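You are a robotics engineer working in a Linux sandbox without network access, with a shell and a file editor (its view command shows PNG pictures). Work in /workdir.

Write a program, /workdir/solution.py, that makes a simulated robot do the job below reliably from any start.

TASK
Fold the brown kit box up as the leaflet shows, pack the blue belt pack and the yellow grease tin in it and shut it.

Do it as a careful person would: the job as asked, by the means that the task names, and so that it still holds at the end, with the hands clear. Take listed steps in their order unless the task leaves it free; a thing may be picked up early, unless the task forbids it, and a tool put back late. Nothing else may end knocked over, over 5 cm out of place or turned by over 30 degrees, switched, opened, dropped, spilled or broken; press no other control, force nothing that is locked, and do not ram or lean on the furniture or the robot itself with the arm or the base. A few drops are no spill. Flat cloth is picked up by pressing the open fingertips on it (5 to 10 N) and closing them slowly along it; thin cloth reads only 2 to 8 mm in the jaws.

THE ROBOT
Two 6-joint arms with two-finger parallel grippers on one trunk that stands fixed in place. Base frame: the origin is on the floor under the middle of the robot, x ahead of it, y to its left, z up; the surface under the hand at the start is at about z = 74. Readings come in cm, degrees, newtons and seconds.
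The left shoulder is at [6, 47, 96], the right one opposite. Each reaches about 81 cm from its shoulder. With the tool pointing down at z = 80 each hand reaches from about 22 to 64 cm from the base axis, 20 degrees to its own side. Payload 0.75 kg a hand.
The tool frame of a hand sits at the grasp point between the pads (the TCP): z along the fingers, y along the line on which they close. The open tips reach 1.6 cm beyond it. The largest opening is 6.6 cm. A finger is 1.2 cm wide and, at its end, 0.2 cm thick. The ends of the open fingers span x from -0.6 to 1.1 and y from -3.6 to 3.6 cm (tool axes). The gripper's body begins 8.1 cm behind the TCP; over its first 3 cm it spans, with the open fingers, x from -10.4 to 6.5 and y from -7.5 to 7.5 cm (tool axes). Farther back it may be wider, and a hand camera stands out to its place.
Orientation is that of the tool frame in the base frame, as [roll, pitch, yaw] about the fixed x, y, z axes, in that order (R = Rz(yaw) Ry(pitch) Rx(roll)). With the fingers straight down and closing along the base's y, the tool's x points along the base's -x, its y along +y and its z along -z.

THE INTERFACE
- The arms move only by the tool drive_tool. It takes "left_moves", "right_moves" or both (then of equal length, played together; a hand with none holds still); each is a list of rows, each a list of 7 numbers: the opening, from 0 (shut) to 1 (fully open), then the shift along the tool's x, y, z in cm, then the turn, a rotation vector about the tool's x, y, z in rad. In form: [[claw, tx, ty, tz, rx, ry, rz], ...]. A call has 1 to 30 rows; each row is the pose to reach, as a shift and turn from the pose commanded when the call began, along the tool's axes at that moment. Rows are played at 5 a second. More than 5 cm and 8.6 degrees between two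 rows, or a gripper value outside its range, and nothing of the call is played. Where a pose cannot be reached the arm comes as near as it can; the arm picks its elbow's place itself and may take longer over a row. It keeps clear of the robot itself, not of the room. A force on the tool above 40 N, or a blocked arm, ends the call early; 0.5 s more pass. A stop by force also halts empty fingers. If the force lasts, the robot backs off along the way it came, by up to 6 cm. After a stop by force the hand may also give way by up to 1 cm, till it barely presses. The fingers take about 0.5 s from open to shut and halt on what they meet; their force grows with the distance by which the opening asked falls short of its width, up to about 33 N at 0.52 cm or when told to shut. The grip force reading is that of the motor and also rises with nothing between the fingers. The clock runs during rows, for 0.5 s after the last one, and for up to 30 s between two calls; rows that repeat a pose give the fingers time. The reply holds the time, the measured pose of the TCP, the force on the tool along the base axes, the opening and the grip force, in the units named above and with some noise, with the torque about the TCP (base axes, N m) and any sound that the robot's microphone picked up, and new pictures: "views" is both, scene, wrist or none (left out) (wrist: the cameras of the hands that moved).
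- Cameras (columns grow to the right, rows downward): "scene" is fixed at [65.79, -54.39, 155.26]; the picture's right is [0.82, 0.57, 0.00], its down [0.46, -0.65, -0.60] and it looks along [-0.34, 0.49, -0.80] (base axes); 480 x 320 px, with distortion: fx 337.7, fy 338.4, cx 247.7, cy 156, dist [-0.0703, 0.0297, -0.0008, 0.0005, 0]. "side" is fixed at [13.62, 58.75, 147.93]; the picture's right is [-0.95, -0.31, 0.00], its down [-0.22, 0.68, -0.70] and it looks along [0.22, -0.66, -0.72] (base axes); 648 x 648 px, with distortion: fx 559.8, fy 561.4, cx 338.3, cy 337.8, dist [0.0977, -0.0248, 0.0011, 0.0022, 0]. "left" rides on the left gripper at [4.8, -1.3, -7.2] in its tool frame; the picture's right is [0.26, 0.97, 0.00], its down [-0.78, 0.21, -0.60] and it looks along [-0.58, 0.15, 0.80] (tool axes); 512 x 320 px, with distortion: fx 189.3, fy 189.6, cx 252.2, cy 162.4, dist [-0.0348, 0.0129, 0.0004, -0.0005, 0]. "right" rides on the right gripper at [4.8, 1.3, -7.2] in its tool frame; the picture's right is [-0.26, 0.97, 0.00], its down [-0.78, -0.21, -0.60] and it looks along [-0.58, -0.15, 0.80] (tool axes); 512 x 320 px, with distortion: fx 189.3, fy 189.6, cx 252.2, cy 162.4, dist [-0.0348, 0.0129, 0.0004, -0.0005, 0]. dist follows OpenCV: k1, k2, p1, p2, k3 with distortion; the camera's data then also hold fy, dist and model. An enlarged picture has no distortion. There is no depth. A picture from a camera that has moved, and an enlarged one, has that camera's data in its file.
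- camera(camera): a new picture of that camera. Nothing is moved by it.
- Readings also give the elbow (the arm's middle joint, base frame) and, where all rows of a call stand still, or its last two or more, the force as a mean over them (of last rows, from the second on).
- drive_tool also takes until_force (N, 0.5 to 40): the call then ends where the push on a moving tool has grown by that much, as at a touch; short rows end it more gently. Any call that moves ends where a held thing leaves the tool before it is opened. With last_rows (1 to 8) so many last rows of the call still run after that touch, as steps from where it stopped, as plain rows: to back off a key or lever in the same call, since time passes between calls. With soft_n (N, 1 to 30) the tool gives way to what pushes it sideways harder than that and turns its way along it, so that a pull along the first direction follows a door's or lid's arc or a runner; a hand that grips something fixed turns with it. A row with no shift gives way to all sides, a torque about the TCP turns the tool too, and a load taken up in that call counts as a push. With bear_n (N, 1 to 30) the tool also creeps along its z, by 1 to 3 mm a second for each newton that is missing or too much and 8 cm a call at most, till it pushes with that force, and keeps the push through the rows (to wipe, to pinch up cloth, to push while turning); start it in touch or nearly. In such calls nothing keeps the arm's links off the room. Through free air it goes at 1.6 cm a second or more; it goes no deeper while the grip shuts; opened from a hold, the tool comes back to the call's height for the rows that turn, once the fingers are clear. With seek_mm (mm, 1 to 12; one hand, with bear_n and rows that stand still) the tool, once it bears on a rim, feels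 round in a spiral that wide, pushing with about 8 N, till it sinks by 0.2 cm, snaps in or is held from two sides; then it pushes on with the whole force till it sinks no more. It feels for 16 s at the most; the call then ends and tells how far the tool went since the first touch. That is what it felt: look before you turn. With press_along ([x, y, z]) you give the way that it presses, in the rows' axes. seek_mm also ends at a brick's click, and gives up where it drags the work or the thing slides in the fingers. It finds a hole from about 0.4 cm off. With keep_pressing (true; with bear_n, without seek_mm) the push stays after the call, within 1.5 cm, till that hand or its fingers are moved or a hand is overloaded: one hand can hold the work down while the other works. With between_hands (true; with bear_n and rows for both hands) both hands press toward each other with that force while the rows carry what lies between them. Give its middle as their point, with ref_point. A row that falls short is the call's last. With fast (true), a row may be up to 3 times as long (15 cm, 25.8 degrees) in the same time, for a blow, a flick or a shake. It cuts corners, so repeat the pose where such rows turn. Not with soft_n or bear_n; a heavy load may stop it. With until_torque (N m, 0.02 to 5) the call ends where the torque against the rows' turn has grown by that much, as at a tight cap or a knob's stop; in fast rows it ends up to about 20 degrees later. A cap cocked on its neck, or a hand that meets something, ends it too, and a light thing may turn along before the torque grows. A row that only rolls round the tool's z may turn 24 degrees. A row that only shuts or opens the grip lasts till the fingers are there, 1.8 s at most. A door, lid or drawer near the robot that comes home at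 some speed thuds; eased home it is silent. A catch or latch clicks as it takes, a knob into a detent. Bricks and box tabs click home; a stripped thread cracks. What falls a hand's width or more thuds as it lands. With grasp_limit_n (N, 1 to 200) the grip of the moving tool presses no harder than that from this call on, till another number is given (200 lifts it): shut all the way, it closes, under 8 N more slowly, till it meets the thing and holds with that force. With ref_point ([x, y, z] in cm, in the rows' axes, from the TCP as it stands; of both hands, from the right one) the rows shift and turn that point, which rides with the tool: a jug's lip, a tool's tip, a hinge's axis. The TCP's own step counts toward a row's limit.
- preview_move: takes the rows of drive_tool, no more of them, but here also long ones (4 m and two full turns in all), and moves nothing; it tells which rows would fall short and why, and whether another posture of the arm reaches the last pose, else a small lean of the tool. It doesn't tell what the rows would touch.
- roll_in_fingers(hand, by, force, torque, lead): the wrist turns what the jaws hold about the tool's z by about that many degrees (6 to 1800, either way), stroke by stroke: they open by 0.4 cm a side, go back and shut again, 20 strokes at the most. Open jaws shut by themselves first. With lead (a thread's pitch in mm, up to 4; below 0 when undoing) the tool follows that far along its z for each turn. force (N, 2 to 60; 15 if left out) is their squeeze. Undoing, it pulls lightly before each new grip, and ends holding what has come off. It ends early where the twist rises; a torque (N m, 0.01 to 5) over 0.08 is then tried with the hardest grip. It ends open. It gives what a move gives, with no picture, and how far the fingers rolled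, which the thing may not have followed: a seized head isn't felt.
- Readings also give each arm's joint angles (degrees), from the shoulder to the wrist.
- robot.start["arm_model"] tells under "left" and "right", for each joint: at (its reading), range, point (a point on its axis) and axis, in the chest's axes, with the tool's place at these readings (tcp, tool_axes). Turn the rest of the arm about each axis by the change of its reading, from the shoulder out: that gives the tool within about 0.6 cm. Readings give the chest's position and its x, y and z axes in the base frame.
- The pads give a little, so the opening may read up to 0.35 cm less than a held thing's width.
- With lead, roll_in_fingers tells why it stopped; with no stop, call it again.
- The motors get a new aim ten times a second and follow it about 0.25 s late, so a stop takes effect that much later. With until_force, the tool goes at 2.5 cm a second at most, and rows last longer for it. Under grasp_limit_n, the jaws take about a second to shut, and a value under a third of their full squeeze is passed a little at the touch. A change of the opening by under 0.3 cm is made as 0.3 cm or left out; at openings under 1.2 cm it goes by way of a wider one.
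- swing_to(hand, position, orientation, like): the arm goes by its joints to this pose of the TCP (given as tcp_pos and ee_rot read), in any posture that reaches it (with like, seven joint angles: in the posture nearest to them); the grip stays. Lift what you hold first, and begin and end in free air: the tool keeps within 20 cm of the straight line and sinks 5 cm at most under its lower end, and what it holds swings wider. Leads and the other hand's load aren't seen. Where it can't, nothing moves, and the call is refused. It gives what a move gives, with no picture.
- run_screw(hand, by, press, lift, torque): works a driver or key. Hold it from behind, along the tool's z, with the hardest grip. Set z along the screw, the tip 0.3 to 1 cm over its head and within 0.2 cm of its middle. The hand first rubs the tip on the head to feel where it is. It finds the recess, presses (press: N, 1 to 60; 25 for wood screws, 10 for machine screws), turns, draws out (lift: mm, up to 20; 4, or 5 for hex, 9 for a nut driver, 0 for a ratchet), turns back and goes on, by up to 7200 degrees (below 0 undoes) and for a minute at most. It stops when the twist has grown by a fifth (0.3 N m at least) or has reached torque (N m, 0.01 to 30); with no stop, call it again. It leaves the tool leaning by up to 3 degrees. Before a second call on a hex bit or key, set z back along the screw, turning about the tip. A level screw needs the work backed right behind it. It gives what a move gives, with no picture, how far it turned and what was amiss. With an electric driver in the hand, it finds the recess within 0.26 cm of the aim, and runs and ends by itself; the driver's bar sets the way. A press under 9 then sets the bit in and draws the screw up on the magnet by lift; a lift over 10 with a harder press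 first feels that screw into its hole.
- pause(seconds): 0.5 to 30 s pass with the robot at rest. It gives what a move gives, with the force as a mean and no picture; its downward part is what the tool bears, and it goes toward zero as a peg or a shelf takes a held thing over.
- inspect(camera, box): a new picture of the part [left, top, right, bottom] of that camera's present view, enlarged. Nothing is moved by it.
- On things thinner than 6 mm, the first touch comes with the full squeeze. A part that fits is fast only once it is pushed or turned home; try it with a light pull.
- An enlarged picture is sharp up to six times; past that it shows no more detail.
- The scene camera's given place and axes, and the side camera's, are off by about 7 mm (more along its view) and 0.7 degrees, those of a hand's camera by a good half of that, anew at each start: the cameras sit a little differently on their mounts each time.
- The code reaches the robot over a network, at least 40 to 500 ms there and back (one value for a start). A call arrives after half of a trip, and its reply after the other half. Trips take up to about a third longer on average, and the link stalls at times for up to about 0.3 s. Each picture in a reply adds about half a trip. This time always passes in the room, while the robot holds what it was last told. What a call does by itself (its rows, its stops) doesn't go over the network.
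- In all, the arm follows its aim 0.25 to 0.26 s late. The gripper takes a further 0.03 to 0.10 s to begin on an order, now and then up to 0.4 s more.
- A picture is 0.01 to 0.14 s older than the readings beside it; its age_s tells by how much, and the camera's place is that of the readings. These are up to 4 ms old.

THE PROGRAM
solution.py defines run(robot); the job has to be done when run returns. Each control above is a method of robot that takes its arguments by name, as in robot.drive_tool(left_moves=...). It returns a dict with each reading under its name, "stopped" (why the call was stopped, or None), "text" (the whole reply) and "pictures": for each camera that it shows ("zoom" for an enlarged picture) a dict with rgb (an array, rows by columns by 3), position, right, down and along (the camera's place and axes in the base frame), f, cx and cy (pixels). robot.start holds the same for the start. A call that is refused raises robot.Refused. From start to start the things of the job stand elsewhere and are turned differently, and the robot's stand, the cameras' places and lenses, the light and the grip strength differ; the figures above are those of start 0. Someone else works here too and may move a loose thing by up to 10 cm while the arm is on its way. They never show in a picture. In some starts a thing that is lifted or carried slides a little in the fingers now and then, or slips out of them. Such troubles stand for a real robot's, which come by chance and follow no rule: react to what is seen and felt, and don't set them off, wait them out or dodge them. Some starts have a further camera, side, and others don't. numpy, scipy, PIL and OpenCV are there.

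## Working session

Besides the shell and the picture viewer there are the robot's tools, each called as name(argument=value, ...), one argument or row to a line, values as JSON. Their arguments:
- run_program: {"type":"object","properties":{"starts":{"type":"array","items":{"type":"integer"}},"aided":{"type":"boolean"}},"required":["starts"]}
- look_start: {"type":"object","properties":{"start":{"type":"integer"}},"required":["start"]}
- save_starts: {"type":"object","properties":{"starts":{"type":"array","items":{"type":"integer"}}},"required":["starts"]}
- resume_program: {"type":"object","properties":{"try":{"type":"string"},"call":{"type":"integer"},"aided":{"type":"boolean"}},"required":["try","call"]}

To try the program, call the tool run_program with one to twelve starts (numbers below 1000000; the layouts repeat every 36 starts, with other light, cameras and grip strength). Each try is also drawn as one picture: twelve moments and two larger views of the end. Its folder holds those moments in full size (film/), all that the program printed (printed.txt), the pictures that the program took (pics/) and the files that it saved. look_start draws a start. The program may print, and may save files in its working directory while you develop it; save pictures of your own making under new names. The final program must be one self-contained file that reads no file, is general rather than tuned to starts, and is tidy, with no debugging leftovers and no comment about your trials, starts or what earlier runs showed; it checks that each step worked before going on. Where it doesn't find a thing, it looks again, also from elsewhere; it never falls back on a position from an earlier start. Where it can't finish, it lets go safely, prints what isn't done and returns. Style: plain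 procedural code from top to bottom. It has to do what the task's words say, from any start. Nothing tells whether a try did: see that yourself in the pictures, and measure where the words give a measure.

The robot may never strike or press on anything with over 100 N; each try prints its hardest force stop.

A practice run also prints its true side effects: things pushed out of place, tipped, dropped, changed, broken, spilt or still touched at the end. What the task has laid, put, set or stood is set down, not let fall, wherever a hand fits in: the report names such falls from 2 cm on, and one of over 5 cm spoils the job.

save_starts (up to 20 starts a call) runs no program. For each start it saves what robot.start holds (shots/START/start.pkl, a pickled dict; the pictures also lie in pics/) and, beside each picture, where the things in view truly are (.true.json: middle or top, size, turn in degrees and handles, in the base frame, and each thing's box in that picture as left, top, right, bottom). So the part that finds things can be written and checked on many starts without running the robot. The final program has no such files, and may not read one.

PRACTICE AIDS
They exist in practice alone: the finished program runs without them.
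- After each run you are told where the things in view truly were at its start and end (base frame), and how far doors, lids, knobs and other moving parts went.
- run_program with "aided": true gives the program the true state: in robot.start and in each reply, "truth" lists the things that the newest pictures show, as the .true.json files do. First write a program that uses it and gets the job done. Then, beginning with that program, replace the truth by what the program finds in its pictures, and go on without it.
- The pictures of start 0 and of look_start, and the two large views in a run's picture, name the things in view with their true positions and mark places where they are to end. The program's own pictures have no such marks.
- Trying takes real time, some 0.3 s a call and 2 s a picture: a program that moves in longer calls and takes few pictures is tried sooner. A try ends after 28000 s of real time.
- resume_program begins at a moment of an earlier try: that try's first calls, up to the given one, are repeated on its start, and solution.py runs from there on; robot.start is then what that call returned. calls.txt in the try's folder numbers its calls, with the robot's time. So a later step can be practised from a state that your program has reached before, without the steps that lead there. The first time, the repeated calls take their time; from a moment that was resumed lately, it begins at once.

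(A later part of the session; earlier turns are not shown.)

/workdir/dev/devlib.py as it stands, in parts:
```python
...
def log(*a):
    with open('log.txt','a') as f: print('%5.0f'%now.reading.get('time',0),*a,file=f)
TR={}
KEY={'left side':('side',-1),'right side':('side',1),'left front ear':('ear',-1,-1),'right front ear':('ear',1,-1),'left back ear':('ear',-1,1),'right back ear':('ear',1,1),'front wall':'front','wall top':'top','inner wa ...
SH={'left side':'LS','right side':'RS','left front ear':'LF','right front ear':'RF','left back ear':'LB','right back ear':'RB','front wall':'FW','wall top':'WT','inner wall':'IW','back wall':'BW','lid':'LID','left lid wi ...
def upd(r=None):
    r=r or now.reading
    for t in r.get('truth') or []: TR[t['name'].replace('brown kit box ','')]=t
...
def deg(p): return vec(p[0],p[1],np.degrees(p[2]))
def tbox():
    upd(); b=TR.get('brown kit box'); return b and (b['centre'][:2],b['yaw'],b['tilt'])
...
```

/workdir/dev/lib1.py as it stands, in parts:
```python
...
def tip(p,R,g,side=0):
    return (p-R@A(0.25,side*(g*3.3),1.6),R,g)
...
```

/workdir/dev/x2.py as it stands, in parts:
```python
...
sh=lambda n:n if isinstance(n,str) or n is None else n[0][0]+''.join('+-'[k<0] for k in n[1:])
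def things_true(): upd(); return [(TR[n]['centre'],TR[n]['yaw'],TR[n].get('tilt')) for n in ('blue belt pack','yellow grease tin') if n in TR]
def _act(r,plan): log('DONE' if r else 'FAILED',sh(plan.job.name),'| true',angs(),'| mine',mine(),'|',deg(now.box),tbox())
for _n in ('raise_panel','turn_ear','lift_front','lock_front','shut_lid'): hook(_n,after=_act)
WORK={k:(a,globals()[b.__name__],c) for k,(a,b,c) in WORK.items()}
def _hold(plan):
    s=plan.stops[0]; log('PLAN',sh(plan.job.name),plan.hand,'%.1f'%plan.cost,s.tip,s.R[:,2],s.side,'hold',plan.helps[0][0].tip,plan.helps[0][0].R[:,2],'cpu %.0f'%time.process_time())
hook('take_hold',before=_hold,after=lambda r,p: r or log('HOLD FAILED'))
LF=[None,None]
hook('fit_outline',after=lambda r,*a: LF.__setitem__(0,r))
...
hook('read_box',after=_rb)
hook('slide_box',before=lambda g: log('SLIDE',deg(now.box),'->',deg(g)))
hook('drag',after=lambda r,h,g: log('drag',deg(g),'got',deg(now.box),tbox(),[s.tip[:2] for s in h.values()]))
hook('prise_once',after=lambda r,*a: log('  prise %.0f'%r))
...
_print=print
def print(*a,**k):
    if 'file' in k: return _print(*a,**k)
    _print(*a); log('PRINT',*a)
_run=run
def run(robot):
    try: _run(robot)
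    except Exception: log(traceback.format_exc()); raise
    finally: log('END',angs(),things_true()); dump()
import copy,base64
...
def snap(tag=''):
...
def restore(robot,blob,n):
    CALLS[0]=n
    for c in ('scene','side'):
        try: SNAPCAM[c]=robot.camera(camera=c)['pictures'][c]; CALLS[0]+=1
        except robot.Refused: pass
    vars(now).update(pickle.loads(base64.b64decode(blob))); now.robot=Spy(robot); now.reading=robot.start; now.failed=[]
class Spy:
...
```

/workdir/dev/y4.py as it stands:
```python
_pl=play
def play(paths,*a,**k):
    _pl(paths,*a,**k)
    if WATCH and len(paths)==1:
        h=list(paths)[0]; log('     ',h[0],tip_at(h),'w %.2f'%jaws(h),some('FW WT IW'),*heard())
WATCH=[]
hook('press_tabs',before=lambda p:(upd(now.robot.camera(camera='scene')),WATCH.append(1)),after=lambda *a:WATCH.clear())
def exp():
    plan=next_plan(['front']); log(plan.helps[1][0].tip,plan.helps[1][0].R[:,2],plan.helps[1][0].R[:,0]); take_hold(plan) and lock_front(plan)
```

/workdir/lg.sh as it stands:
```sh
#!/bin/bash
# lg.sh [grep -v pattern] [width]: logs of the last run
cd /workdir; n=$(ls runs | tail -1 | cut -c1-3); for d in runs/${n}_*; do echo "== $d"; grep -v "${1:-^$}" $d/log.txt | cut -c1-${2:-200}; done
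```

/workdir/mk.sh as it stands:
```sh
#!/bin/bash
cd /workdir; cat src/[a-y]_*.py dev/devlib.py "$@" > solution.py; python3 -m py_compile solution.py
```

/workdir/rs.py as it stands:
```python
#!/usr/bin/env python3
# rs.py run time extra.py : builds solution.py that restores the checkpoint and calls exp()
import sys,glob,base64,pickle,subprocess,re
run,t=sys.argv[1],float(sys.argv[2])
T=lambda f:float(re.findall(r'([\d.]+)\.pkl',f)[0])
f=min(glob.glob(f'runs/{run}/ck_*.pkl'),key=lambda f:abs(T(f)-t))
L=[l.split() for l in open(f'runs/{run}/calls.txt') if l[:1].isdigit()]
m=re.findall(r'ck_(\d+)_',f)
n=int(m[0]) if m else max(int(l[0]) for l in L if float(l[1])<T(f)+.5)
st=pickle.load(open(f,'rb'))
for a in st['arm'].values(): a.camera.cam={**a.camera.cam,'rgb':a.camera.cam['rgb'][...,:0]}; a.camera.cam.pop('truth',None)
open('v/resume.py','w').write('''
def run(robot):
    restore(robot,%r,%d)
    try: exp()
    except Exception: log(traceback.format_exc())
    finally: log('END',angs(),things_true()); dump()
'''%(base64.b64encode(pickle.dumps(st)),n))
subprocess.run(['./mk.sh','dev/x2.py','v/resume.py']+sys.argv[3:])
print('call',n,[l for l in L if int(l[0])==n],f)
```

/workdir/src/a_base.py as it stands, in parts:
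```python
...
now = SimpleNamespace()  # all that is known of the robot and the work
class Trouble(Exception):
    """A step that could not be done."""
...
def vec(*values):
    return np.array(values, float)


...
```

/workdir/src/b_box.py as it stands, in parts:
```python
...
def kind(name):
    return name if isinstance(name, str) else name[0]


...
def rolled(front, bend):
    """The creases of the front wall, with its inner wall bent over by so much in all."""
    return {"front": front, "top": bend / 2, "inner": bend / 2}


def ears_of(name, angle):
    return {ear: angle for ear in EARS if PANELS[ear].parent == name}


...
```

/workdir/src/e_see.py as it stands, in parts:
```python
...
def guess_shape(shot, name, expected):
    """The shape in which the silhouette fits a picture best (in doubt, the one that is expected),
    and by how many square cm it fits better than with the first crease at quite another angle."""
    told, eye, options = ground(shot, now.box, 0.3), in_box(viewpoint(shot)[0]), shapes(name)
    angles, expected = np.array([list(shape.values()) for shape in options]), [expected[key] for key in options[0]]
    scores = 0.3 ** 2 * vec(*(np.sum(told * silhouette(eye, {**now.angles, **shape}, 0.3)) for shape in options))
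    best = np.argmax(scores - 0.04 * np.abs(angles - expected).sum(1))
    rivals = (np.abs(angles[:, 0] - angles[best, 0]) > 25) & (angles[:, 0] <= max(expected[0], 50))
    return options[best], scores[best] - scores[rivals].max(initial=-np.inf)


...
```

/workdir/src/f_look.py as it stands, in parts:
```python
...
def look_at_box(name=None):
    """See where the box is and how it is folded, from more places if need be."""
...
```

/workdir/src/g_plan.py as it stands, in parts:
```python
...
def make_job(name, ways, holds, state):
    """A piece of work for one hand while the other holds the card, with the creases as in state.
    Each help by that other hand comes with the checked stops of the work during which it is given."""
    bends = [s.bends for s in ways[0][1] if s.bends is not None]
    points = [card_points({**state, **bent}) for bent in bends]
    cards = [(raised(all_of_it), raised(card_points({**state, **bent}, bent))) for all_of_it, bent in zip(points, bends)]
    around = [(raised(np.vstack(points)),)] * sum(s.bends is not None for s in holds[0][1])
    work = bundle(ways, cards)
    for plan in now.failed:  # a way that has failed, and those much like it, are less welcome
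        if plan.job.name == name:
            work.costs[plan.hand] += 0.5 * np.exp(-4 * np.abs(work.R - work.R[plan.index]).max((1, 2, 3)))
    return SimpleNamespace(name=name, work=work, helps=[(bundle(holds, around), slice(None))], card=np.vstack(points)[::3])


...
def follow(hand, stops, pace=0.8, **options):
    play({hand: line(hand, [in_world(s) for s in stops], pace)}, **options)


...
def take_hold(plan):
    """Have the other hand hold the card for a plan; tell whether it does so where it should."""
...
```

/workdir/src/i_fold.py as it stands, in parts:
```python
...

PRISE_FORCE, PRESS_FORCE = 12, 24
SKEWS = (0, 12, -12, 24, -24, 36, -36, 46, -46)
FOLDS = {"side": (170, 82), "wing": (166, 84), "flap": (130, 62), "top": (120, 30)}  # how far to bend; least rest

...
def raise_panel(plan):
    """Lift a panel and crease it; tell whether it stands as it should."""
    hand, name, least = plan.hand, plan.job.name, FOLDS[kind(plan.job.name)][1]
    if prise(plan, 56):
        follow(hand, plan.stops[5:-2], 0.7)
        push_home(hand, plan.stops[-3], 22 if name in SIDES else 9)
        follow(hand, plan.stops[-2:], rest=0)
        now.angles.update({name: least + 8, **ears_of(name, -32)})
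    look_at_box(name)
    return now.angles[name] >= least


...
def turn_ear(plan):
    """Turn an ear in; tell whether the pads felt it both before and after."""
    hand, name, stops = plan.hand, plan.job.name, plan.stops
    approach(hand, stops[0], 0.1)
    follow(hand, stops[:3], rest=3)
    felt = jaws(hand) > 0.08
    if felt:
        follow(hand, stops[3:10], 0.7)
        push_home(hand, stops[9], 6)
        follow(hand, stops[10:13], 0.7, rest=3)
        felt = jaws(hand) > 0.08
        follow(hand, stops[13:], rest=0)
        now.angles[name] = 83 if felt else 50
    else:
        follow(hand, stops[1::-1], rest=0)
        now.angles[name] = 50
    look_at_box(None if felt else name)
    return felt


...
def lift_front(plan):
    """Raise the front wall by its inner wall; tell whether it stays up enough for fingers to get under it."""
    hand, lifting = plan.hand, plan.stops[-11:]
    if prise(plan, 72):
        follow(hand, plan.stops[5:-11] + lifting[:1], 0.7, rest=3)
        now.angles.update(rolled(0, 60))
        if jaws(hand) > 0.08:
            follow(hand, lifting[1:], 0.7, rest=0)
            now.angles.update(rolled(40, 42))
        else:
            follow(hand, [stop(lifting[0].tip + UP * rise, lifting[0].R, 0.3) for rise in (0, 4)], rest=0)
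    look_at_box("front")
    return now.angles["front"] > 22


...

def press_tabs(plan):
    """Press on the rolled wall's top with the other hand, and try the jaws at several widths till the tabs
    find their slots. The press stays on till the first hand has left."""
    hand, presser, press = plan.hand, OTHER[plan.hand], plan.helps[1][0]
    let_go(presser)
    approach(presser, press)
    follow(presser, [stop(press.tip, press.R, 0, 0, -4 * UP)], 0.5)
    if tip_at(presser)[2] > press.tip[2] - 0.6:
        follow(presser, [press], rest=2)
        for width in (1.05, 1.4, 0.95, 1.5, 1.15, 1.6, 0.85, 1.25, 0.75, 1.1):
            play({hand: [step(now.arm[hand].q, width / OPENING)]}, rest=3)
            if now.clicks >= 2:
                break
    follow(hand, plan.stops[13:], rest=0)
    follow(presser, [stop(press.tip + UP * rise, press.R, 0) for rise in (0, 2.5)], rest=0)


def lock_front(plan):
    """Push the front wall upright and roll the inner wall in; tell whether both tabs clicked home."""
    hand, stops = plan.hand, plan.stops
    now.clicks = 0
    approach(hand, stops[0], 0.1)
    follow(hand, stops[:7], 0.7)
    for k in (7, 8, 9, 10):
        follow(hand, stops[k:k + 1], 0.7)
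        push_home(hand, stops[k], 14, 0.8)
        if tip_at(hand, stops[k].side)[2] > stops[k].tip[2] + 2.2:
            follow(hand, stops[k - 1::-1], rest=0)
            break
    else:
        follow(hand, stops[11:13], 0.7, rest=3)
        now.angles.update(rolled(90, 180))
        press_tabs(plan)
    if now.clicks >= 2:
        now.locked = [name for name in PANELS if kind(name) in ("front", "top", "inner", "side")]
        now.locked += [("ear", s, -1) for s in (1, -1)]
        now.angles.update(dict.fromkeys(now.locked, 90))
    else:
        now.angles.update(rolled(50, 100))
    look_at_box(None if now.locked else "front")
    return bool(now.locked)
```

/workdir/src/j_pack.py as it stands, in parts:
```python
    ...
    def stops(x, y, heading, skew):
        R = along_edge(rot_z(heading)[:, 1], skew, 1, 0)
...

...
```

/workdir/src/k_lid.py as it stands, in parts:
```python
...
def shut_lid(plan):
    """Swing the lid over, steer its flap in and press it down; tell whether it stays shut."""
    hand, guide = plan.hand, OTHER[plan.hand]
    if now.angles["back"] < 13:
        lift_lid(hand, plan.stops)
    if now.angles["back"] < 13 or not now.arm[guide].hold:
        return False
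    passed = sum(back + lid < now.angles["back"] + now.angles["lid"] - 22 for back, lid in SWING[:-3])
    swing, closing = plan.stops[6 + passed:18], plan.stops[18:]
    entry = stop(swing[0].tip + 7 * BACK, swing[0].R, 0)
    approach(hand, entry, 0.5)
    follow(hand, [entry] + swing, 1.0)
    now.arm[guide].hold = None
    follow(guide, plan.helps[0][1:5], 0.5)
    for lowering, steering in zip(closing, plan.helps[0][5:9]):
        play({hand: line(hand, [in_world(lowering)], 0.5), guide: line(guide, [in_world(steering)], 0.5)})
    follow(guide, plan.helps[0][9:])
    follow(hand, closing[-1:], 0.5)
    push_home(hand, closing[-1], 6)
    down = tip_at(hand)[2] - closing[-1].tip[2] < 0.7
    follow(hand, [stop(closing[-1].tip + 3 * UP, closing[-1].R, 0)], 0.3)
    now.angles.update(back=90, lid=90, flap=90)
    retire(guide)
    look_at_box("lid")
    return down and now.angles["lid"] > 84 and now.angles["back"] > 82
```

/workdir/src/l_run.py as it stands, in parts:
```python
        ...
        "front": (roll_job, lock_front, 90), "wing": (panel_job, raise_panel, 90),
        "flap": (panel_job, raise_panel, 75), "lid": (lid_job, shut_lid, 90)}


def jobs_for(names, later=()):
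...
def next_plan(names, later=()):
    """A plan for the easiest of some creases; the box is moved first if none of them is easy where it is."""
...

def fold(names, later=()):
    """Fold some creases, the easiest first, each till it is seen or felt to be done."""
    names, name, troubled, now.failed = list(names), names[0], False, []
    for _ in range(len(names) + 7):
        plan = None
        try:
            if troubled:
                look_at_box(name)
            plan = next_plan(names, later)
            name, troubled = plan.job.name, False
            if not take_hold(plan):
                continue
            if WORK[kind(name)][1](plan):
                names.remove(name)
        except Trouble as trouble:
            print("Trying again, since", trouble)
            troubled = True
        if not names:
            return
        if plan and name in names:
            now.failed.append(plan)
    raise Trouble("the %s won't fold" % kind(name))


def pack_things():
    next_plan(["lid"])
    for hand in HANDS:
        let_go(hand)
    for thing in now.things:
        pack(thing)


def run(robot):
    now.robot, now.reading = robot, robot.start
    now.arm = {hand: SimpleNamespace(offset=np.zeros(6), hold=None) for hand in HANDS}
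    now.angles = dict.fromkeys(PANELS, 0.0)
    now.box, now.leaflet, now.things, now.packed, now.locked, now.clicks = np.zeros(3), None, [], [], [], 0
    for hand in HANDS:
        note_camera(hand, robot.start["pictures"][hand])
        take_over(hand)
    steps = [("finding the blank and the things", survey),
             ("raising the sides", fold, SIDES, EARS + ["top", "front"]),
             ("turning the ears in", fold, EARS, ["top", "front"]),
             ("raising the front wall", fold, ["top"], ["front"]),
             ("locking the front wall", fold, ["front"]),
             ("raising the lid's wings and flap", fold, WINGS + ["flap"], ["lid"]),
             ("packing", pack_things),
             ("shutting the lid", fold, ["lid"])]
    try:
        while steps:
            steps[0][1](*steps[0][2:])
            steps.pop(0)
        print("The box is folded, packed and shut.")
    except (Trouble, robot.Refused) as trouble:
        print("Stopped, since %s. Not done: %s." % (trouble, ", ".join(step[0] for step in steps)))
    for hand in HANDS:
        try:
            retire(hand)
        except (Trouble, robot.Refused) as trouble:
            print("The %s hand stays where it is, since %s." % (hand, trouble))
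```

```bash
cd /workdir && ./lg.sh '^$' 150
```

```text
== runs/062_start3
  599 [-7.   -6.95  5.85] [ 0.68 -0.07 -0.73] [ 0.03  1.   -0.07]
  599 PLAN front right 1.6 [  0.   -15.     6.46] [-0.21  0.4  -0.89] 1 hold [0.   5.5  0.48] [ 0.14 -0.48 -0.87] cpu 1
  640       l [0.12 5.84 1.98] w 0.00 FW=90 WT=59 IW=120
  646       l [-6.98 -6.98  7.4 ] w 0.00 FW=90 WT=60 IW=120
  648       l [-6.94 -7.12  5.97] w 0.00 FW=90 WT=60 IW=119
  650       l [-6.86 -7.18  5.87] w 0.00 FW=90 WT=62 IW=118
  652       r [ 0.   -7.41  0.89] w 1.30 FW=90 WT=69 IW=105
  654       r [ 0.01 -7.43  0.9 ] w 1.25 FW=90 WT=69 IW=106
  655       r [ 0.01 -7.52  0.9 ] w 1.08 FW=90 WT=69 IW=108
  657       r [-0.03 -7.5   0.93] w 1.49 FW=90 WT=69 IW=108
  658       r [-0.03 -7.5   0.97] w 1.20 FW=90 WT=69 IW=108
  660       r [-0.04 -7.57  1.02] w 1.61 FW=90 WT=69 IW=108
  662       r [-0.03 -7.53  1.03] w 1.08 FW=90 WT=69 IW=108
  664       r [-0.02 -7.52  1.03] w 1.08 FW=90 WT=69 IW=108
  665       r [-0.03 -7.57  1.05] w 0.86 FW=90 WT=72 IW=108
  667       r [-0.03 -7.48  1.08] w 1.08 FW=90 WT=82 IW=97 heard: click, click
  670       r [ 0.09 -7.51  6.98] w 2.18 FW=90 WT=82 IW=97
  672       l [-6.93 -7.06  8.4 ] w 0.00 FW=90 WT=82 IW=97
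  678 DONE front | true LS=89 RS=89 LF=90 RF=90 LB=84 RB=73 FW=90 WT=82 IW=97 | mine LS=90 RS=90 LF=90 RF=90 LB=96 RB=83 FW=90 WT=90 IW=90 | [ 42.13  
  678 END LS=89 RS=89 LF=90 RF=90 LB=84 RB=73 FW=90 WT=82 IW=97 [([39.9, -28.1, 75.0], -62.0, 0), ([59.2, -22.9, 75.0], 170.0, 0)]
```

```bash
cd /workdir && sed -i 's/for width in (1.05, 1.4, 0.95, 1.5, 1.15, 1.6, 0.85, 1.25, 0.75, 1.1):/for width in (1.1, 0.6, 1.1, 0.45, 1.1, 0.7, 1.2, 0, 1.1, 0.55, 1.2):/; s/PRISE_FORCE, PRESS_FORCE = 12, 24/PRISE_FORCE, PRESS_FORCE = 12, 30/' src/i_fold.py && ./rs.py 060_start3 599 dev/y4.py
```

```text
call 229 [['229', '599.2', 's', 'camera']] runs/060_start3/ck_229_599.pkl
```

resume_program(
  try="060_start3",
  call=229,
  aided=true,
)

```text
start 3: the program ran to its end; ended at 667 s after 30 calls; force stops 0; side effects: none; picture: runs/063_start3/film.png
truly, at the start (base frame, cm): brown kit box middle [39.1, 1.7, 74.1], turned 22.0 degrees; blue belt pack middle [39.9, -28.1, 75.0], turned -62.0 degrees; brown kit box inside top [39.0, 1.9, 74.3], turned 22.0 degrees; yellow grease tin middle [59.2, -22.9, 75.0], turned 170.0 degrees; brown kit box left back ear middle [24.3, 6.8, 74.1], turned to 0.0 degrees (shut 90.0, open 0.0); brown kit box back wall middle [35.2, 11.3, 74.1], turned to -0.0 degrees (shut 90.0, open 0.0); brown kit box left side middle [28.1, -2.7, 74.1], turned to 0.0 degrees (shut 90.0, open 0.0); brown kit box inner wall middle [45.2, -13.3, 74.1], turned to -0.0 degrees (shut 90.0, open 0.0); brown kit box left front ear middle [32.0, -12.2, 74.1], turned to -0.0 degrees (shut 90.0, open 0.0); brown kit box left lid wing middle [21.4, 16.6, 74.1], turned to 0.0 degrees (shut 90.0, open 0.0); brown kit box wall top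 middle [44.1, -10.6, 74.1], turned to -0.0 degrees (shut 90.0, open 0.0); brown kit box lid middle [31.5, 20.4, 74.1], turned to -0.0 degrees (shut 90.0, open 0.0); brown kit box front wall middle [43.0, -7.8, 74.1], turned to -0.0 degrees (shut 90.0, open 0.0); brown kit box right back ear middle [46.1, 15.7, 74.1], turned to 0.0 degrees (shut 90.0, open 0.0); brown kit box right side middle [50.0, 6.2, 74.1], turned to -0.0 degrees (shut 90.0, open 0.0); brown kit box right lid wing middle [41.3, 24.7, 74.1], turned to 0.0 degrees (shut 90.0, open 0.0)
truly, at the end (base frame, cm): brown kit box middle [42.5, -0.9, 74.1], turned -13.0 degrees; blue belt pack middle [39.9, -28.1, 75.0], turned -62.0 degrees; brown kit box inside top [42.5, -0.7, 74.3], turned -13.0 degrees; yellow grease tin middle [59.2, -22.9, 75.0], turned 170.0 degrees; brown kit box left front ear middle [34.7, -6.6, 76.8], turned to 89.6 degrees (shut 90.0, open 0.0); brown kit box wall top middle [40.8, -8.0, 79.5], turned to 87.7 degrees (shut 90.0, open 0.0); brown kit box left side middle [33.5, 1.2, 76.8], turned to 89.2 degrees (shut 90.0, open 0.0); brown kit box inner wall middle [40.9, -7.6, 76.9], turned to 91.5 degrees (shut 90.0, open 0.0); brown kit box front wall middle [40.7, -8.3, 76.8], turned to 89.5 degrees (shut 90.0, open 0.0); brown kit box right front ear middle [46.9, -9.4, 76.8], turned to 89.6 degrees (shut 90.0, open 0.0); brown kit box left back ear middle [38.0, 8.0, 76.8], turned to 84.3 degrees (shut 90.0, open 0.0); brown kit box right side middle [51.4, -2.9, 76.8], turned to 89.2 degrees (shut 90.0, open 0.0); brown kit box back wall middle [44.8, 9.2, 74.1], turned to 0.0 degrees (shut 90.0, open 0.0); brown kit box right back ear middle [50.5, 5.7, 76.8],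 turned to 73.1 degrees (shut 90.0, open 0.0); brown kit box left lid wing middle [36.6, 21.5, 74.2], turned to 0.4 degrees (shut 90.0, open 0.0); brown kit box lid middle [46.9, 18.8, 74.1], turned to -0.0 degrees (shut 90.0, open 0.0)
truly, parts that move: brown kit box left back ear turns from 90 (shut) to 0 (open) degrees: 0 at the start, 0 to 84.4 on the way, 84.3 at the end; brown kit box back wall turns from 90 (shut) to 0 (open) degrees: -0 at the start, -0.7 to 0.2 on the way, 0 at the end; brown kit box left side turns from 90 (shut) to 0 (open) degrees: 0 at the start, 0 to 89.2 on the way, 89.2 at the end; brown kit box inner wall turns from 90 (shut) to 0 (open) degrees: -0 at the start, -0 to 123.5 on the way, 91.5 at the end; brown kit box left front ear turns from 90 (shut) to 0 (open) degrees: -0 at the start, -0 to 114.1 on the way, 89.6 at the end; brown kit box left lid wing turns from 90 (shut) to 0 (open) degrees: 0 at the start, 0 to 0.4 on the way, 0.4 at the end; brown kit box wall top turns from 90 (shut) to 0 (open) degrees: -0 at the start, -0 to 88.7 on the way, 87.7 at the end; brown kit box lid turns from 90 (shut) to 0 (open) degrees: -0 at the start, -0.1 to -0 on the way, -0 at the end
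```

```bash
cd /workdir && ./lg.sh '^$' 150
```

```text
== runs/063_start3
  599 [-7.   -6.95  5.85] [ 0.68 -0.07 -0.73] [ 0.03  1.   -0.07]
  599 PLAN front right 1.6 [  0.   -15.     6.46] [-0.21  0.4  -0.89] 1 hold [0.   5.5  0.48] [ 0.14 -0.48 -0.87] cpu 1
  640       l [0.21 5.88 2.04] w 0.00 FW=90 WT=59 IW=120
  646       l [-7.1  -6.95  7.49] w 0.00 FW=90 WT=60 IW=120
  647       l [-6.99 -7.06  5.97] w 0.00 FW=90 WT=60 IW=120
  650       l [-6.9  -7.14  5.86] w 0.00 FW=90 WT=61 IW=118
  651       r [ 0.11 -7.58  0.87] w 1.13 FW=90 WT=69 IW=108
  653       r [ 0.1  -7.64  0.88] w 0.84 FW=90 WT=71 IW=109
  655       r [ 0.06 -7.6   1.01] w 1.06 FW=90 WT=85 IW=95 heard: click, click
  658       r [ 0.15 -7.56  7.15] w 2.16 FW=90 WT=89 IW=92
  661       l [-6.99 -6.9   8.23] w 0.00 FW=90 WT=88 IW=92
  667 DONE front | true LS=89 RS=89 LF=90 RF=90 LB=84 RB=73 FW=90 WT=88 IW=92 | mine LS=90 RS=90 LF=90 RF=90 LB=96 RB=83 FW=90 WT=90 IW=90 | [ 42.18  
  667 END LS=89 RS=89 LF=90 RF=90 LB=84 RB=73 FW=90 WT=88 IW=92 [([39.9, -28.1, 75.0], -62.0, 0), ([59.2, -22.9, 75.0], 170.0, 0)]
```

```bash
cd /workdir && python3 - <<'E'
def sub(f,a,b,n=1):
    s=open(f).read(); assert s.count(a)>=1,(f,a); open(f,'w').write(s.replace(a,b) if n==0 else s.replace(a,b,n))
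sub('src/e_see.py','''    best = np.argmax(scores - 0.04 * np.abs(angles - expected).sum(1))
''','''    best = np.argmax(scores - np.abs(angles - expected) @ (0.04, 0.1, 0.1)[:len(expected)])
''')
sub('src/i_fold.py','''            follow(hand, stops[k - 1::-1], rest=0)
            break
''','''            follow(hand, stops[k - 1::-1], rest=0)
            now.angles.update(rolled(50, max(55, now.angles["top"] + now.angles["inner"])))
            break
''')
sub('src/i_fold.py','''        press_tabs(plan)
    if now.clicks >= 2:''','''        press_tabs(plan)
        now.angles.update(rolled(50, 110))
    if now.clicks >= 2:''')
sub('src/i_fold.py','''        now.angles.update(dict.fromkeys(now.locked, 90))
    else:
        now.angles.update(rolled(50, 100))
''','''        now.angles.update(dict.fromkeys(now.locked, 90))
''')
s=open('src/l_run.py').read()
i=s.index('def fold(names'); j=s.index('def pack_things')
s=s[:i]+'''def still_open(names):
    """Which of some creases still want work; the front wall has to be lifted before it can be locked."""
    if names == ["front"]:
        return [] if now.locked else ["top"] if now.angles["front"] < LEAST["top"] else names
    if names == ["lid"]:
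        return [] if now.shut else names
    return [name for name in names if now.angles[name] < LEAST[kind(name)]]


def fold(names, later=()):
    """Fold some creases, the easiest first, each till it is seen or felt to be done."""
    name, troubled, now.failed = names[0], False, []
    for _ in range(len(names) + 8):
        try:
            if troubled:
                look_at_box(name)
            troubled, left = False, still_open(names)
            if not left:
                return
            plan = next_plan(left, [crease for crease in later if crease not in left])
            name = plan.job.name
            now.failed.append(plan)
            if take_hold(plan):
                WORK[kind(name)][1](plan)
        except Trouble as trouble:
            print("Trying again, since", trouble)
            troubled = True
    if troubled or still_open(names):
        raise Trouble("the %s won't fold" % kind(name))


'''+s[j:]
s=s.replace('''             ("raising the front wall", fold, ["top"], ["front"]),
             ("locking the front wall", fold, ["front"]),
''','''             ("raising and locking the front wall", fold, ["front"], ["front"]),
''')
s=s.replace('''    now.box, now.leaflet, now.things, now.packed, now.locked, now.clicks = np.zeros(3), None, [], [], [], 0
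''','''    now.box, now.leaflet, now.things, now.packed = np.zeros(3), None, [], []
    now.locked, now.clicks, now.shut, now.failed = [], 0, False, []
''')
s=s.replace('''         "flap": (panel_job, raise_panel, 75), "lid": (lid_job, shut_lid, 90)}
'''[1:],'''        "flap": (panel_job, raise_panel, 75), "lid": (lid_job, shut_lid, 90)}
LEAST = {"side": 85, "ear": 62, "top": 24, "wing": 84, "flap": 62}  # the least angles at which creases have to rest
''')
open('src/l_run.py','w').write(s)
sub('src/g_plan.py','''    for plan in now.failed:  # a way that has failed, and those much like it, are less welcome''','''    for plan in now.failed:  # a way that has been tried in vain, and those much like it, are less welcome''')
sub('src/i_fold.py','''FOLDS = {"side": (170, 82), "wing": (166, 84), "flap": (130, 62), "top": (120, 30)}  # how far to bend; least rest''',
'''FOLDS = {"side": (170, 90), "wing": (166, 90), "flap": (130, 72), "top": (120, 0)}  # how far to bend; the rest after''')
sub('src/i_fold.py','''    """Lift a panel and crease it; tell whether it stands as it should."""
    hand, name, least = plan.hand, plan.job.name, FOLDS[kind(plan.job.name)][1]
''','''    """Lift a panel, crease it, and see how it stands."""
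    hand, name = plan.hand, plan.job.name
''')
sub('src/i_fold.py','{name: least + 8, **ears_of(name, -32)}','{name: FOLDS[kind(name)][1], **ears_of(name, -38)}')
sub('src/i_fold.py','''    look_at_box(name)
    return now.angles[name] >= least
''','''    look_at_box(name)
''')
sub('src/i_fold.py','''    """Turn an ear in; tell whether the pads felt it both before and after."""''','''    """Turn an ear in; unless the pads feel it both before and after, see where it is."""''')
sub('src/i_fold.py','''    look_at_box(None if felt else name)
    return felt
''','''    look_at_box(None if felt else name)
''')
sub('src/i_fold.py','''    """Raise the front wall by its inner wall; tell whether it stays up enough for fingers to get under it."""''','''    """Raise the front wall by its inner wall, so that it stays up enough for fingers to get under it."""''')
sub('src/i_fold.py','''    look_at_box("front")
    return now.angles["front"] > 22
''','''    look_at_box("front")
''')
sub('src/i_fold.py','''    """Push the front wall upright and roll the inner wall in; tell whether both tabs clicked home."""''','''    """Push the front wall upright and roll the inner wall in; it is locked when both tabs click home."""''')
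sub('src/i_fold.py','''    look_at_box(None if now.locked else "front")
    return bool(now.locked)
''','''    look_at_box(None if now.locked else "front")
''')
sub('src/k_lid.py','''; tell whether it stays shut."""''',''', and see whether it stays shut."""''')
sub('src/k_lid.py','''        return False
''','''        return
''')
sub('src/k_lid.py','''    return down and now.angles''','''    now.shut = down and now.angles''')
s=open('dev/x2.py').read()
i=s.index('def _act'); j=s.index("for _n in ('raise_panel'")
s=s[:i]+'''def both():
    upd(); o=[]
    for n,k in SH.items():
        t,m=TR.get(n,{}).get('now',0),now.angles[KEY[n]]
        if (abs(t-LASTA.get(k,(0,0))[0])>2.5 or abs(m-LASTA.get(k,(0,0))[1])>4): o.append('%s=%.0f/%.0f'%(k,t,m)); LASTA[k]=(t,m)
    return ' '.join(o)
LASTA={}
def boxerr():
    b=tbox()
    if not b: return ''
    e=deg(now.box)-vec(*b[0],b[1]); e[2]=(e[2]+180)%360-180
    return '(%.0f,%.0f,%.0f) e(%.1f,%.1f,%.1f)'%(*deg(now.box),*e)
STRICT=[False]
class Enough(Exception): pass
def _act(r,plan):
    n=plan.job.name; ok=n not in still_open(['front'] if n=='top' else [n])
    log('DONE' if ok else 'FAILED',sh(n),both(),boxerr())
    if not ok:
        snap()
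        if STRICT[0]: raise Enough()
'''+s[j:]
s=s.replace("""log('PLAN',sh(plan.job.name),plan.hand,'%.1f'%plan.cost,s.tip,s.R[:,2],s.side,'hold',plan.helps[0][0].tip,plan.helps[0][0].R[:,2],'cpu %.0f'%time.process_time())""",
"""log('PLAN',sh(plan.job.name),plan.hand[0],'%.1f'%plan.cost,v1(s.tip[:2]),v1(s.R[:2,2]),s.side,'hold',v1(plan.helps[0][0].tip[:2]),v1(plan.helps[0][0].R[:2,2]))""")
s=s.replace("LF=[None,None]","v1=lambda v:'('+','.join(('%.1f'%x).replace('.0','').replace('-0,','0,') for x in v)+')'\nLF=[None,None]")
s=s.replace("""log('SLIDE',deg(now.box),'->',deg(g))""","""log('SLIDE to',v1(deg(g)))""")
s=s.replace("""log('drag',deg(g),'got',deg(now.box),tbox(),[s.tip[:2] for s in h.values()])""","""log('  drag',boxerr())""")
s=s.replace("""    _print(*a); log('PRINT',*a)
""","""    _print(*a); log('PRINT',*a)
    if STRICT[0] and a[0].startswith('Trying'): raise Enough()
""")
s=s.replace("""    except Exception: log(traceback.format_exc()); raise
""","""    except Enough: pass
    except Exception: log(traceback.format_exc()); raise
""")
s=s.replace("now.reading=robot.start; now.failed=[]","now.reading=robot.start; now.failed=[]; now.shut=False")
open('dev/x2.py','w').write(s)
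sub('rs.py',"    except Exception: log(traceback","    except Enough: pass\n    except Exception: log(traceback")
E
echo "STRICT[0]=True" > dev/strict.py; ./mk.sh dev/x2.py dev/strict.py; grep -n "LEAST" src/l_run.py | head -3
```

```text
8:LEAST = {"side": 85, "ear": 62, "top": 24, "wing": 84, "flap": 62}  # the least angles at which creases have to rest
52:        return [] if now.locked else ["top"] if now.angles["front"] < LEAST["top"] else names
55:    return [name for name in names if now.angles[name] < LEAST[kind(name)]]
```

run_program(
  starts=[3,25,32,9],
  aided=true,
)

```text
start 3: the program ran to its end; ended at 171 s after 74 calls; force stops 1, the hardest at 40 N; side effects: kit box left side is still touched; picture: runs/064_start3/film.png
truly, at the start (base frame, cm): brown kit box middle [39.1, 1.7, 74.1], turned 22.0 degrees; blue belt pack middle [39.9, -28.1, 75.0], turned -62.0 degrees; brown kit box inside top [39.0, 1.9, 74.3], turned 22.0 degrees; yellow grease tin middle [59.2, -22.9, 75.0], turned 170.0 degrees; brown kit box left back ear middle [24.3, 6.8, 74.1], turned to 0.0 degrees (shut 90.0, open 0.0); brown kit box back wall middle [35.2, 11.3, 74.1], turned to -0.0 degrees (shut 90.0, open 0.0); brown kit box left side middle [28.1, -2.7, 74.1], turned to 0.0 degrees (shut 90.0, open 0.0); brown kit box inner wall middle [45.2, -13.3, 74.1], turned to -0.0 degrees (shut 90.0, open 0.0); brown kit box left front ear middle [32.0, -12.2, 74.1], turned to -0.0 degrees (shut 90.0, open 0.0); brown kit box left lid wing middle [21.4, 16.6, 74.1], turned to 0.0 degrees (shut 90.0, open 0.0); brown kit box wall top middle [44.1, -10.6, 74.1], turned to -0.0 degrees (shut 90.0, open 0.0); brown kit box lid middle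 [31.5, 20.4, 74.1], turned to -0.0 degrees (shut 90.0, open 0.0); brown kit box front wall middle [43.0, -7.8, 74.1], turned to -0.0 degrees (shut 90.0, open 0.0); brown kit box right back ear middle [46.1, 15.7, 74.1], turned to 0.0 degrees (shut 90.0, open 0.0); brown kit box right side middle [50.0, 6.2, 74.1], turned to -0.0 degrees (shut 90.0, open 0.0); brown kit box right lid wing middle [41.3, 24.7, 74.1], turned to 0.0 degrees (shut 90.0, open 0.0)
truly, at the end (base frame, cm): brown kit box middle [39.5, 2.0, 74.1], turned 22.0 degrees; blue belt pack middle [39.9, -28.1, 75.0], turned -62.0 degrees; brown kit box inside top [39.4, 2.1, 74.3], turned 22.0 degrees; yellow grease tin middle [59.2, -22.9, 75.0], turned 170.0 degrees; brown kit box left side middle [33.0, -0.7, 75.7], turned to 144.1 degrees (shut 90.0, open 0.0); brown kit box right side middle [50.5, 6.4, 74.2], turned to 0.3 degrees (shut 90.0, open 0.0); brown kit box right back ear middle [46.6, 15.9, 74.2], turned to 0.3 degrees (shut 90.0, open 0.0); brown kit box back wall middle [35.6, 11.5, 74.2], turned to 0.0 degrees (shut 90.0, open 0.0); brown kit box left back ear middle [28.7, 8.4, 76.5], turned to -20.5 degrees (shut 90.0, open 0.0); brown kit box left front ear middle [36.2, -10.2, 76.5], turned to -20.3 degrees (shut 90.0, open 0.0); brown kit box front wall middle [43.4, -7.6, 74.2], turned to 0.4 degrees (shut 90.0, open 0.0); brown kit box right front ear middle [54.3, -3.1, 74.2], turned to 0.3 degrees (shut 90.0, open 0.0); brown kit box wall top middle [44.5, -10.4, 74.2], turned to -0.1 degrees (shut 90.0, open 0.0); brown kit box inner wall middle [45.6, -13.1, 74.2], turned to -0.1 degrees (shut 90.0, open 0.0); brown kit box right lid wing middle [41.8, 24.9, 74.2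], turned to 0.0 degrees (shut 90.0, open 0.0); brown kit box lid middle [32.0, 20.6, 74.2], turned to -0.0 degrees (shut 90.0, open 0.0)
truly, parts that move: brown kit box left back ear turns from 90 (shut) to 0 (open) degrees: 0 at the start, -25.3 to 0.1 on the way, -20.5 at the end; brown kit box back wall turns from 90 (shut) to 0 (open) degrees: -0 at the start, -0 to 0.1 on the way, 0 at the end; brown kit box left side turns from 90 (shut) to 0 (open) degrees: 0 at the start, 0 to 145.5 on the way, 144.1 at the end; brown kit box inner wall turns from 90 (shut) to 0 (open) degrees: -0 at the start, -0.1 to -0 on the way, -0.1 at the end; brown kit box left front ear turns from 90 (shut) to 0 (open) degrees: -0 at the start, -25.2 to -0 on the way, -20.3 at the end; brown kit box left lid wing turns from 90 (shut) to 0 (open) degrees: 0 at the start, 0 to 0 on the way, 0 at the end; brown kit box wall top turns from 90 (shut) to 0 (open) degrees: -0 at the start, -0.1 to -0 on the way, -0.1 at the end; brown kit box lid turns from 90 (shut) to 0 (open) degrees: -0 at the start, -0.1 to -0 on the way, -0 at the end
Trying again, since a hand was stopped in row 30 (left hand): the force on the tool passed its limit at 40 N (the readings are from after the stop); the commanded pose is now the measured one

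start 25: the program ran to its end; ended at 637 s after 273 calls; force stops 0; side effects: none; picture: runs/064_start25/film.png
truly, at the start (base frame, cm): brown kit box middle [39.1, 0.1, 74.1], turned 5.0 degrees; blue belt pack middle [40.2, -23.3, 75.0], turned -13.0 degrees; brown kit box inside top [39.1, 0.2, 74.3], turned 5.0 degrees; yellow grease tin middle [42.7, -32.7, 75.0], turned 32.0 degrees; brown kit box back wall middle [38.2, 10.3, 74.1], turned to -0.0 degrees (shut 90.0, open 0.0); brown kit box left side middle [27.4, -1.0, 74.1], turned to 0.0 degrees (shut 90.0, open 0.0); brown kit box left back ear middle [26.4, 9.2, 74.1], turned to 0.0 degrees (shut 90.0, open 0.0); brown kit box front wall middle [40.1, -10.2, 74.1], turned to -0.0 degrees (shut 90.0, open 0.0); brown kit box lid middle [37.3, 20.1, 74.1], turned to 0.0 degrees (shut 90.0, open 0.0); brown kit box right side middle [50.9, 1.2, 74.1], turned to 0.0 degrees (shut 90.0, open 0.0); brown kit box right back ear middle [49.9, 11.4, 74.1], turned to 0.0 degrees (shut 90.0, open 0.0); brown kit box left front ear middle [28.3, -11.2, 74.1], turned to -0.0 degrees (shut 90.0, open 0.0); brown kit box left lid wing middle [26.5, 19.4, 74.1], turned to 0.0 degrees (shut 90.0, open 0.0); brown kit box wall top middle [40.4, -13.2, 74.1], turned to -0.0 degrees (shut 90.0, open 0.0); brown kit box inner wall middle [40.6, -16.1, 74.1], turned to -0.0 degrees (shut 90.0, open 0.0); brown kit box right lid wing middle [47.9, 21.4, 74.1], turned to 0.0 degrees (shut 90.0, open 0.0)
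truly, at the end (base frame, cm): brown kit box middle [41.1, -1.0, 74.1], turned -16.0 degrees; blue belt pack middle [40.2, -23.3, 75.0], turned -13.0 degrees; brown kit box inside top [41.1, -0.9, 74.3], turned -16.0 degrees; yellow grease tin middle [42.7, -32.7, 75.0], turned 32.0 degrees; brown kit box inner wall middle [38.7, -9.3, 80.0], turned to 71.6 degrees (shut 90.0, open 0.0); brown kit box wall top middle [38.0, -11.5, 78.7], turned to 33.4 degrees (shut 90.0, open 0.0); brown kit box front wall middle [38.5, -10.0, 76.3], turned to 52.0 degrees (shut 90.0, open 0.0); brown kit box right front ear middle [45.0, -10.0, 76.9], turned to 86.0 degrees (shut 90.0, open 0.0); brown kit box left front ear middle [32.9, -6.5, 76.9], turned to 85.7 degrees (shut 90.0, open 0.0); brown kit box right side middle [49.9, -3.6, 76.8], turned to 88.3 degrees (shut 90.0, open 0.0); brown kit box left side middle [32.2, 1.6, 76.8], turned to 87.8 degrees (shut 90.0, open 0.0); brown kit box right back ear middle [49.4, 4.8, 76.9], turned to 77.2 degrees (shut 90.0, open 0.0); brown kit box left back ear middle [37.2, 8.4, 76.9], turned to 77.4 degrees (shut 90.0, open 0.0); brown kit box back wall middle [44.0, 8.9, 74.1], turned to 0.0 degrees (shut 90.0, open 0.0); brown kit box lid middle [46.7, 18.3, 74.1], turned to -0.0 degrees (shut 90.0, open 0.0); brown kit box right lid wing middle [57.1, 15.6, 74.2], turned to 0.2 degrees (shut 90.0, open 0.0)
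truly, parts that move: brown kit box back wall turns from 90 (shut) to 0 (open) degrees: -0 at the start, -0.3 to 0.2 on the way, 0 at the end; brown kit box left side turns from 90 (shut) to 0 (open) degrees: 0 at the start, 0 to 160.8 on the way, 87.8 at the end; brown kit box left back ear turns from 90 (shut) to 0 (open) degrees: 0 at the start, -77.7 to 152 on the way, 77.4 at the end; brown kit box front wall turns from 90 (shut) to 0 (open) degrees: -0 at the start, -0.1 to 90.6 on the way, 52 at the end; brown kit box lid turns from 90 (shut) to 0 (open) degrees: 0 at the start, -0.3 to 0.4 on the way, -0 at the end; brown kit box right side turns from 90 (shut) to 0 (open) degrees: 0 at the start, 0 to 159.7 on the way, 88.3 at the end; brown kit box right back ear turns from 90 (shut) to 0 (open) degrees: 0 at the start, -67.7 to 145.9 on the way, 77.2 at the end; brown kit box left front ear turns from 90 (shut) to 0 (open) degrees: -0 at the start, -77.8 to 153.2 on the way, 85.7 at the end

start 32: the program ran to its end; ended at 1098 s after 445 calls; force stops 0; side effects: none; picture: runs/064_start32/film.png
truly, at the start (base frame, cm): brown kit box middle [34.8, 1.3, 74.1], turned 15.0 degrees; blue belt pack middle [35.4, -36.8, 75.0], turned 112.0 degrees; brown kit box inside top [34.8, 1.4, 74.3], turned 15.0 degrees; yellow grease tin middle [40.2, -22.2, 75.0], turned 121.0 degrees; brown kit box left side middle [23.4, -1.7, 74.1], turned to 0.0 degrees (shut 90.0, open 0.0); brown kit box left back ear middle [20.8, 8.2, 74.1], turned to 0.0 degrees (shut 90.0, open 0.0); brown kit box back wall middle [32.2, 11.3, 74.1], turned to -0.0 degrees (shut 90.0, open 0.0); brown kit box inner wall middle [39.0, -14.4, 74.1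], turned to -0.0 degrees (shut 90.0, open 0.0); brown kit box left front ear middle [26.1, -11.7, 74.1], turned to -0.0 degrees (shut 90.0, open 0.0); brown kit box front wall middle [37.5, -8.7, 74.1], turned to -0.0 degrees (shut 90.0, open 0.0); brown kit box wall top middle [38.3, -11.6, 74.1], turned to -0.0 degrees (shut 90.0, open 0.0); brown kit box right side middle [46.3, 4.3, 74.1], turned to 0.0 degrees (shut 90.0, open 0.0); brown kit box left lid wing middle [19.3, 18.3, 74.1], turned to 0.0 degrees (shut 90.0, open 0.0); brown kit box lid middle [29.7, 20.7, 74.1], turned to 0.0 degrees (shut 90.0, open 0.0); brown kit box right back ear middle [43.6, 14.2, 74.1], turned to 0.0 degrees (shut 90.0, open 0.0); brown kit box right front ear middle [48.9, -5.6, 74.1], turned to -0.0 degrees (shut 90.0, open 0.0)
truly, at the end (base frame, cm): brown kit box middle [33.7, -4.4, 74.1], turned -24.0 degrees; blue belt pack middle [30.9, -2.7, 75.3], turned -113.0 degrees; brown kit box inside top [33.8, -4.2, 74.3], turned -24.0 degrees; yellow grease tin middle [37.2, -5.8, 75.3], turned 92.0 degrees; brown kit box left lid wing middle [32.3, 15.0, 81.0], turned to 80.6 degrees (shut 90.0, open 0.0); brown kit box lid flap middle [42.9, 16.8, 86.1], turned to 65.3 degrees (shut 90.0, open 0.0); brown kit box left back ear middle [31.1, 5.2, 76.8], turned to 81.4 degrees (shut 90.0, open 0.0); brown kit box lid middle [41.0, 12.4, 79.3], turned to 37.1 degrees (shut 90.0, open 0.0); brown kit box left side middle [25.3, -0.7, 76.8], turned to 89.7 degrees (shut 90.0, open 0.0); brown kit box back wall middle [37.8, 5.1, 74.3], turned to 4.2 degrees (shut 90.0, open 0.0); brown kit box right lid wing middle [48.4, 8.0, 81.0], turned to 96.0 degrees (shut 90.0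, open 0.0); brown kit box right back ear middle [42.5, 0.2, 76.8], turned to 82.1 degrees (shut 90.0, open 0.0); brown kit box wall top middle [30.8, -11.1, 79.4], turned to 93.4 degrees (shut 90.0, open 0.0); brown kit box left front ear middle [25.1, -8.6, 76.8], turned to 89.6 degrees (shut 90.0, open 0.0); brown kit box inner wall middle [30.9, -10.8, 76.8], turned to 85.8 degrees (shut 90.0, open 0.0); brown kit box right side middle [42.1, -8.0, 76.8], turned to 89.9 degrees (shut 90.0, open 0.0)
truly, parts that move: brown kit box left side turns from 90 (shut) to 0 (open) degrees: 0 at the start, 0 to 161.5 on the way, 89.7 at the end; brown kit box left back ear turns from 90 (shut) to 0 (open) degrees: 0 at the start, -78.9 to 146.5 on the way, 81.4 at the end; brown kit box back wall turns from 90 (shut) to 0 (open) degrees: -0 at the start, -0.4 to 18.3 on the way, 4.2 at the end; brown kit box inner wall turns from 90 (shut) to 0 (open) degrees: -0 at the start, -0.1 to 110.8 on the way, 85.8 at the end; brown kit box left front ear turns from 90 (shut) to 0 (open) degrees: -0 at the start, -78.9 to 150.3 on the way, 89.6 at the end; brown kit box front wall turns from 90 (shut) to 0 (open) degrees: -0 at the start, -0 to 90.5 on the way, 89.5 at the end; brown kit box wall top turns from 90 (shut) to 0 (open) degrees: -0 at the start, -0 to 93.9 on the way, 93.4 at the end; brown kit box right side turns from 90 (shut) to 0 (open) degrees: 0 at the start, 0 to 160.4 on the way, 89.9 at the end

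start 9: the program ran to its end; ended at 844 s after 325 calls; force stops 0; side effects: kit box lid is still touched; picture: runs/064_start9/film.png
truly, at the start (base frame, cm): brown kit box middle [35.9, 12.3, 74.1], turned 47.0 degrees; blue belt pack middle [51.9, -17.9, 75.0], turned 48.0 degrees; brown kit box inside top [35.8, 12.5, 74.3], turned 47.0 degrees; yellow grease tin middle [59.2, -9.0, 75.0], turned 153.0 degrees; brown kit box left front ear middle [35.4, -3.3, 74.1], turned to -0.0 degrees (shut 90.0, open 0.0); brown kit box left side middle [27.9, 3.7, 74.1], turned to -0.0 degrees (shut 90.0, open 0.0); brown kit box back wall middle [28.4, 19.4, 74.1], turned to -0.0 degrees (shut 90.0, open 0.0); brown kit box inner wall middle [47.9, 1.3, 74.1], turned to -0.0 degrees (shut 90.0, open 0.0); brown kit box wall top middle [45.7, 3.3, 74.1], turned to -0.0 degrees (shut 90.0, open 0.0); brown kit box front wall middle [43.5, 5.3, 74.1], turned to -0.0 degrees (shut 90.0, open 0.0); brown kit box right back ear middle [36.5, 28.0, 74.1], turned to 0.0 degrees (shut 90.0, open 0.0); brown kit box left back ear middle [20.4, 10.7, 74.1], turned to 0.0 degrees (shut 90.0, open 0.0); brown kit box right side middle [44.0, 21.0, 74.1], turned to -0.0 degrees (shut 90.0, open 0.0); brown kit box lid middle [21.2, 26.0, 74.1], turned to 0.0 degrees (shut 90.0, open 0.0); brown kit box right lid wing middle [28.2, 34.1, 74.1], turned to 0.0 degrees (shut 90.0, open 0.0); brown kit box left lid wing middle [13.7, 18.4, 74.1], turned to 0.0 degrees (shut 90.0, open 0.0)
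truly, at the end (base frame, cm): brown kit box middle [46.1, -3.5, 74.2], turned 46.0 degrees; blue belt pack middle [51.9, -17.9, 75.0], turned 48.0 degrees; brown kit box inside top [46.0, -3.4, 74.3], turned 46.0 degrees; yellow grease tin middle [59.2, -9.0, 75.0], turned 153.0 degrees; brown kit box left lid wing middle [23.9, 3.0, 74.2], turned to 1.5 degrees (shut 90.0, open 0.0); brown kit box lid middle [31.6, 10.5, 74.1], turned to 0.0 degrees (shut 90.0, open 0.0); brown kit box lid flap middle [24.9, 17.0, 74.1], turned to 0.1 degrees (shut 90.0, open 0.0); brown kit box back wall middle [38.7, 3.7, 74.2], turned to -0.1 degrees (shut 90.0, open 0.0); brown kit box left back ear middle [35.9, -2.4, 76.8], turned to 74.3 degrees (shut 90.0, open 0.0); brown kit box right lid wing middle [37.2, 16.7, 76.1], turned to 99.7 degrees (shut 90.0, open 0.0); brown kit box right back ear middle [44.9, 6.4, 76.8], turned to 81.8 degrees (shut 90.0, open 0.0); brown kit box left side middle [39.7, -10.1, 76.8], turned to 90.0 degrees (shut 90.0, open 0.0); brown kit box right side middle [52.5, 3.1, 76.8], turned to 90.0 degrees (shut 90.0, open 0.0); brown kit box left front ear middle [47.1, -13.1, 76.8], turned to 89.6 degrees (shut 90.0, open 0.0); brown kit box inner wall middle [51.1, -8.3, 76.9], turned to 94.3 degrees (shut 90.0, open 0.0); leaflet middle [55.0, 43.7, 87.3], turned -48.0 degrees
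truly, parts that move: brown kit box left front ear turns from 90 (shut) to 0 (open) degrees: -0 at the start, -77.9 to 154.2 on the way, 89.6 at the end; brown kit box left side turns from 90 (shut) to 0 (open) degrees: -0 at the start, -0 to 160.9 on the way, 90 at the end; brown kit box back wall turns from 90 (shut) to 0 (open) degrees: -0 at the start, -1.1 to 0.3 on the way, -0.1 at the end; brown kit box inner wall turns from 90 (shut) to 0 (open) degrees: -0 at the start, -0 to 109.4 on the way, 94.3 at the end; brown kit box wall top turns from 90 (shut) to 0 (open) degrees: -0 at the start, -0 to 96.9 on the way, 84.9 at the end; brown kit box front wall turns from 90 (shut) to 0 (open) degrees: -0 at the start, -0 to 90 on the way, 89.5 at the end; brown kit box right back ear turns from 90 (shut) to 0 (open) degrees: 0 at the start, -78.8 to 149.9 on the way, 81.8 at the end; brown kit box left back ear turns from 90 (shut) to 0 (open) degrees: 0 at the start, -77.9 to 144.2 on the way, 74.3 at the end
```

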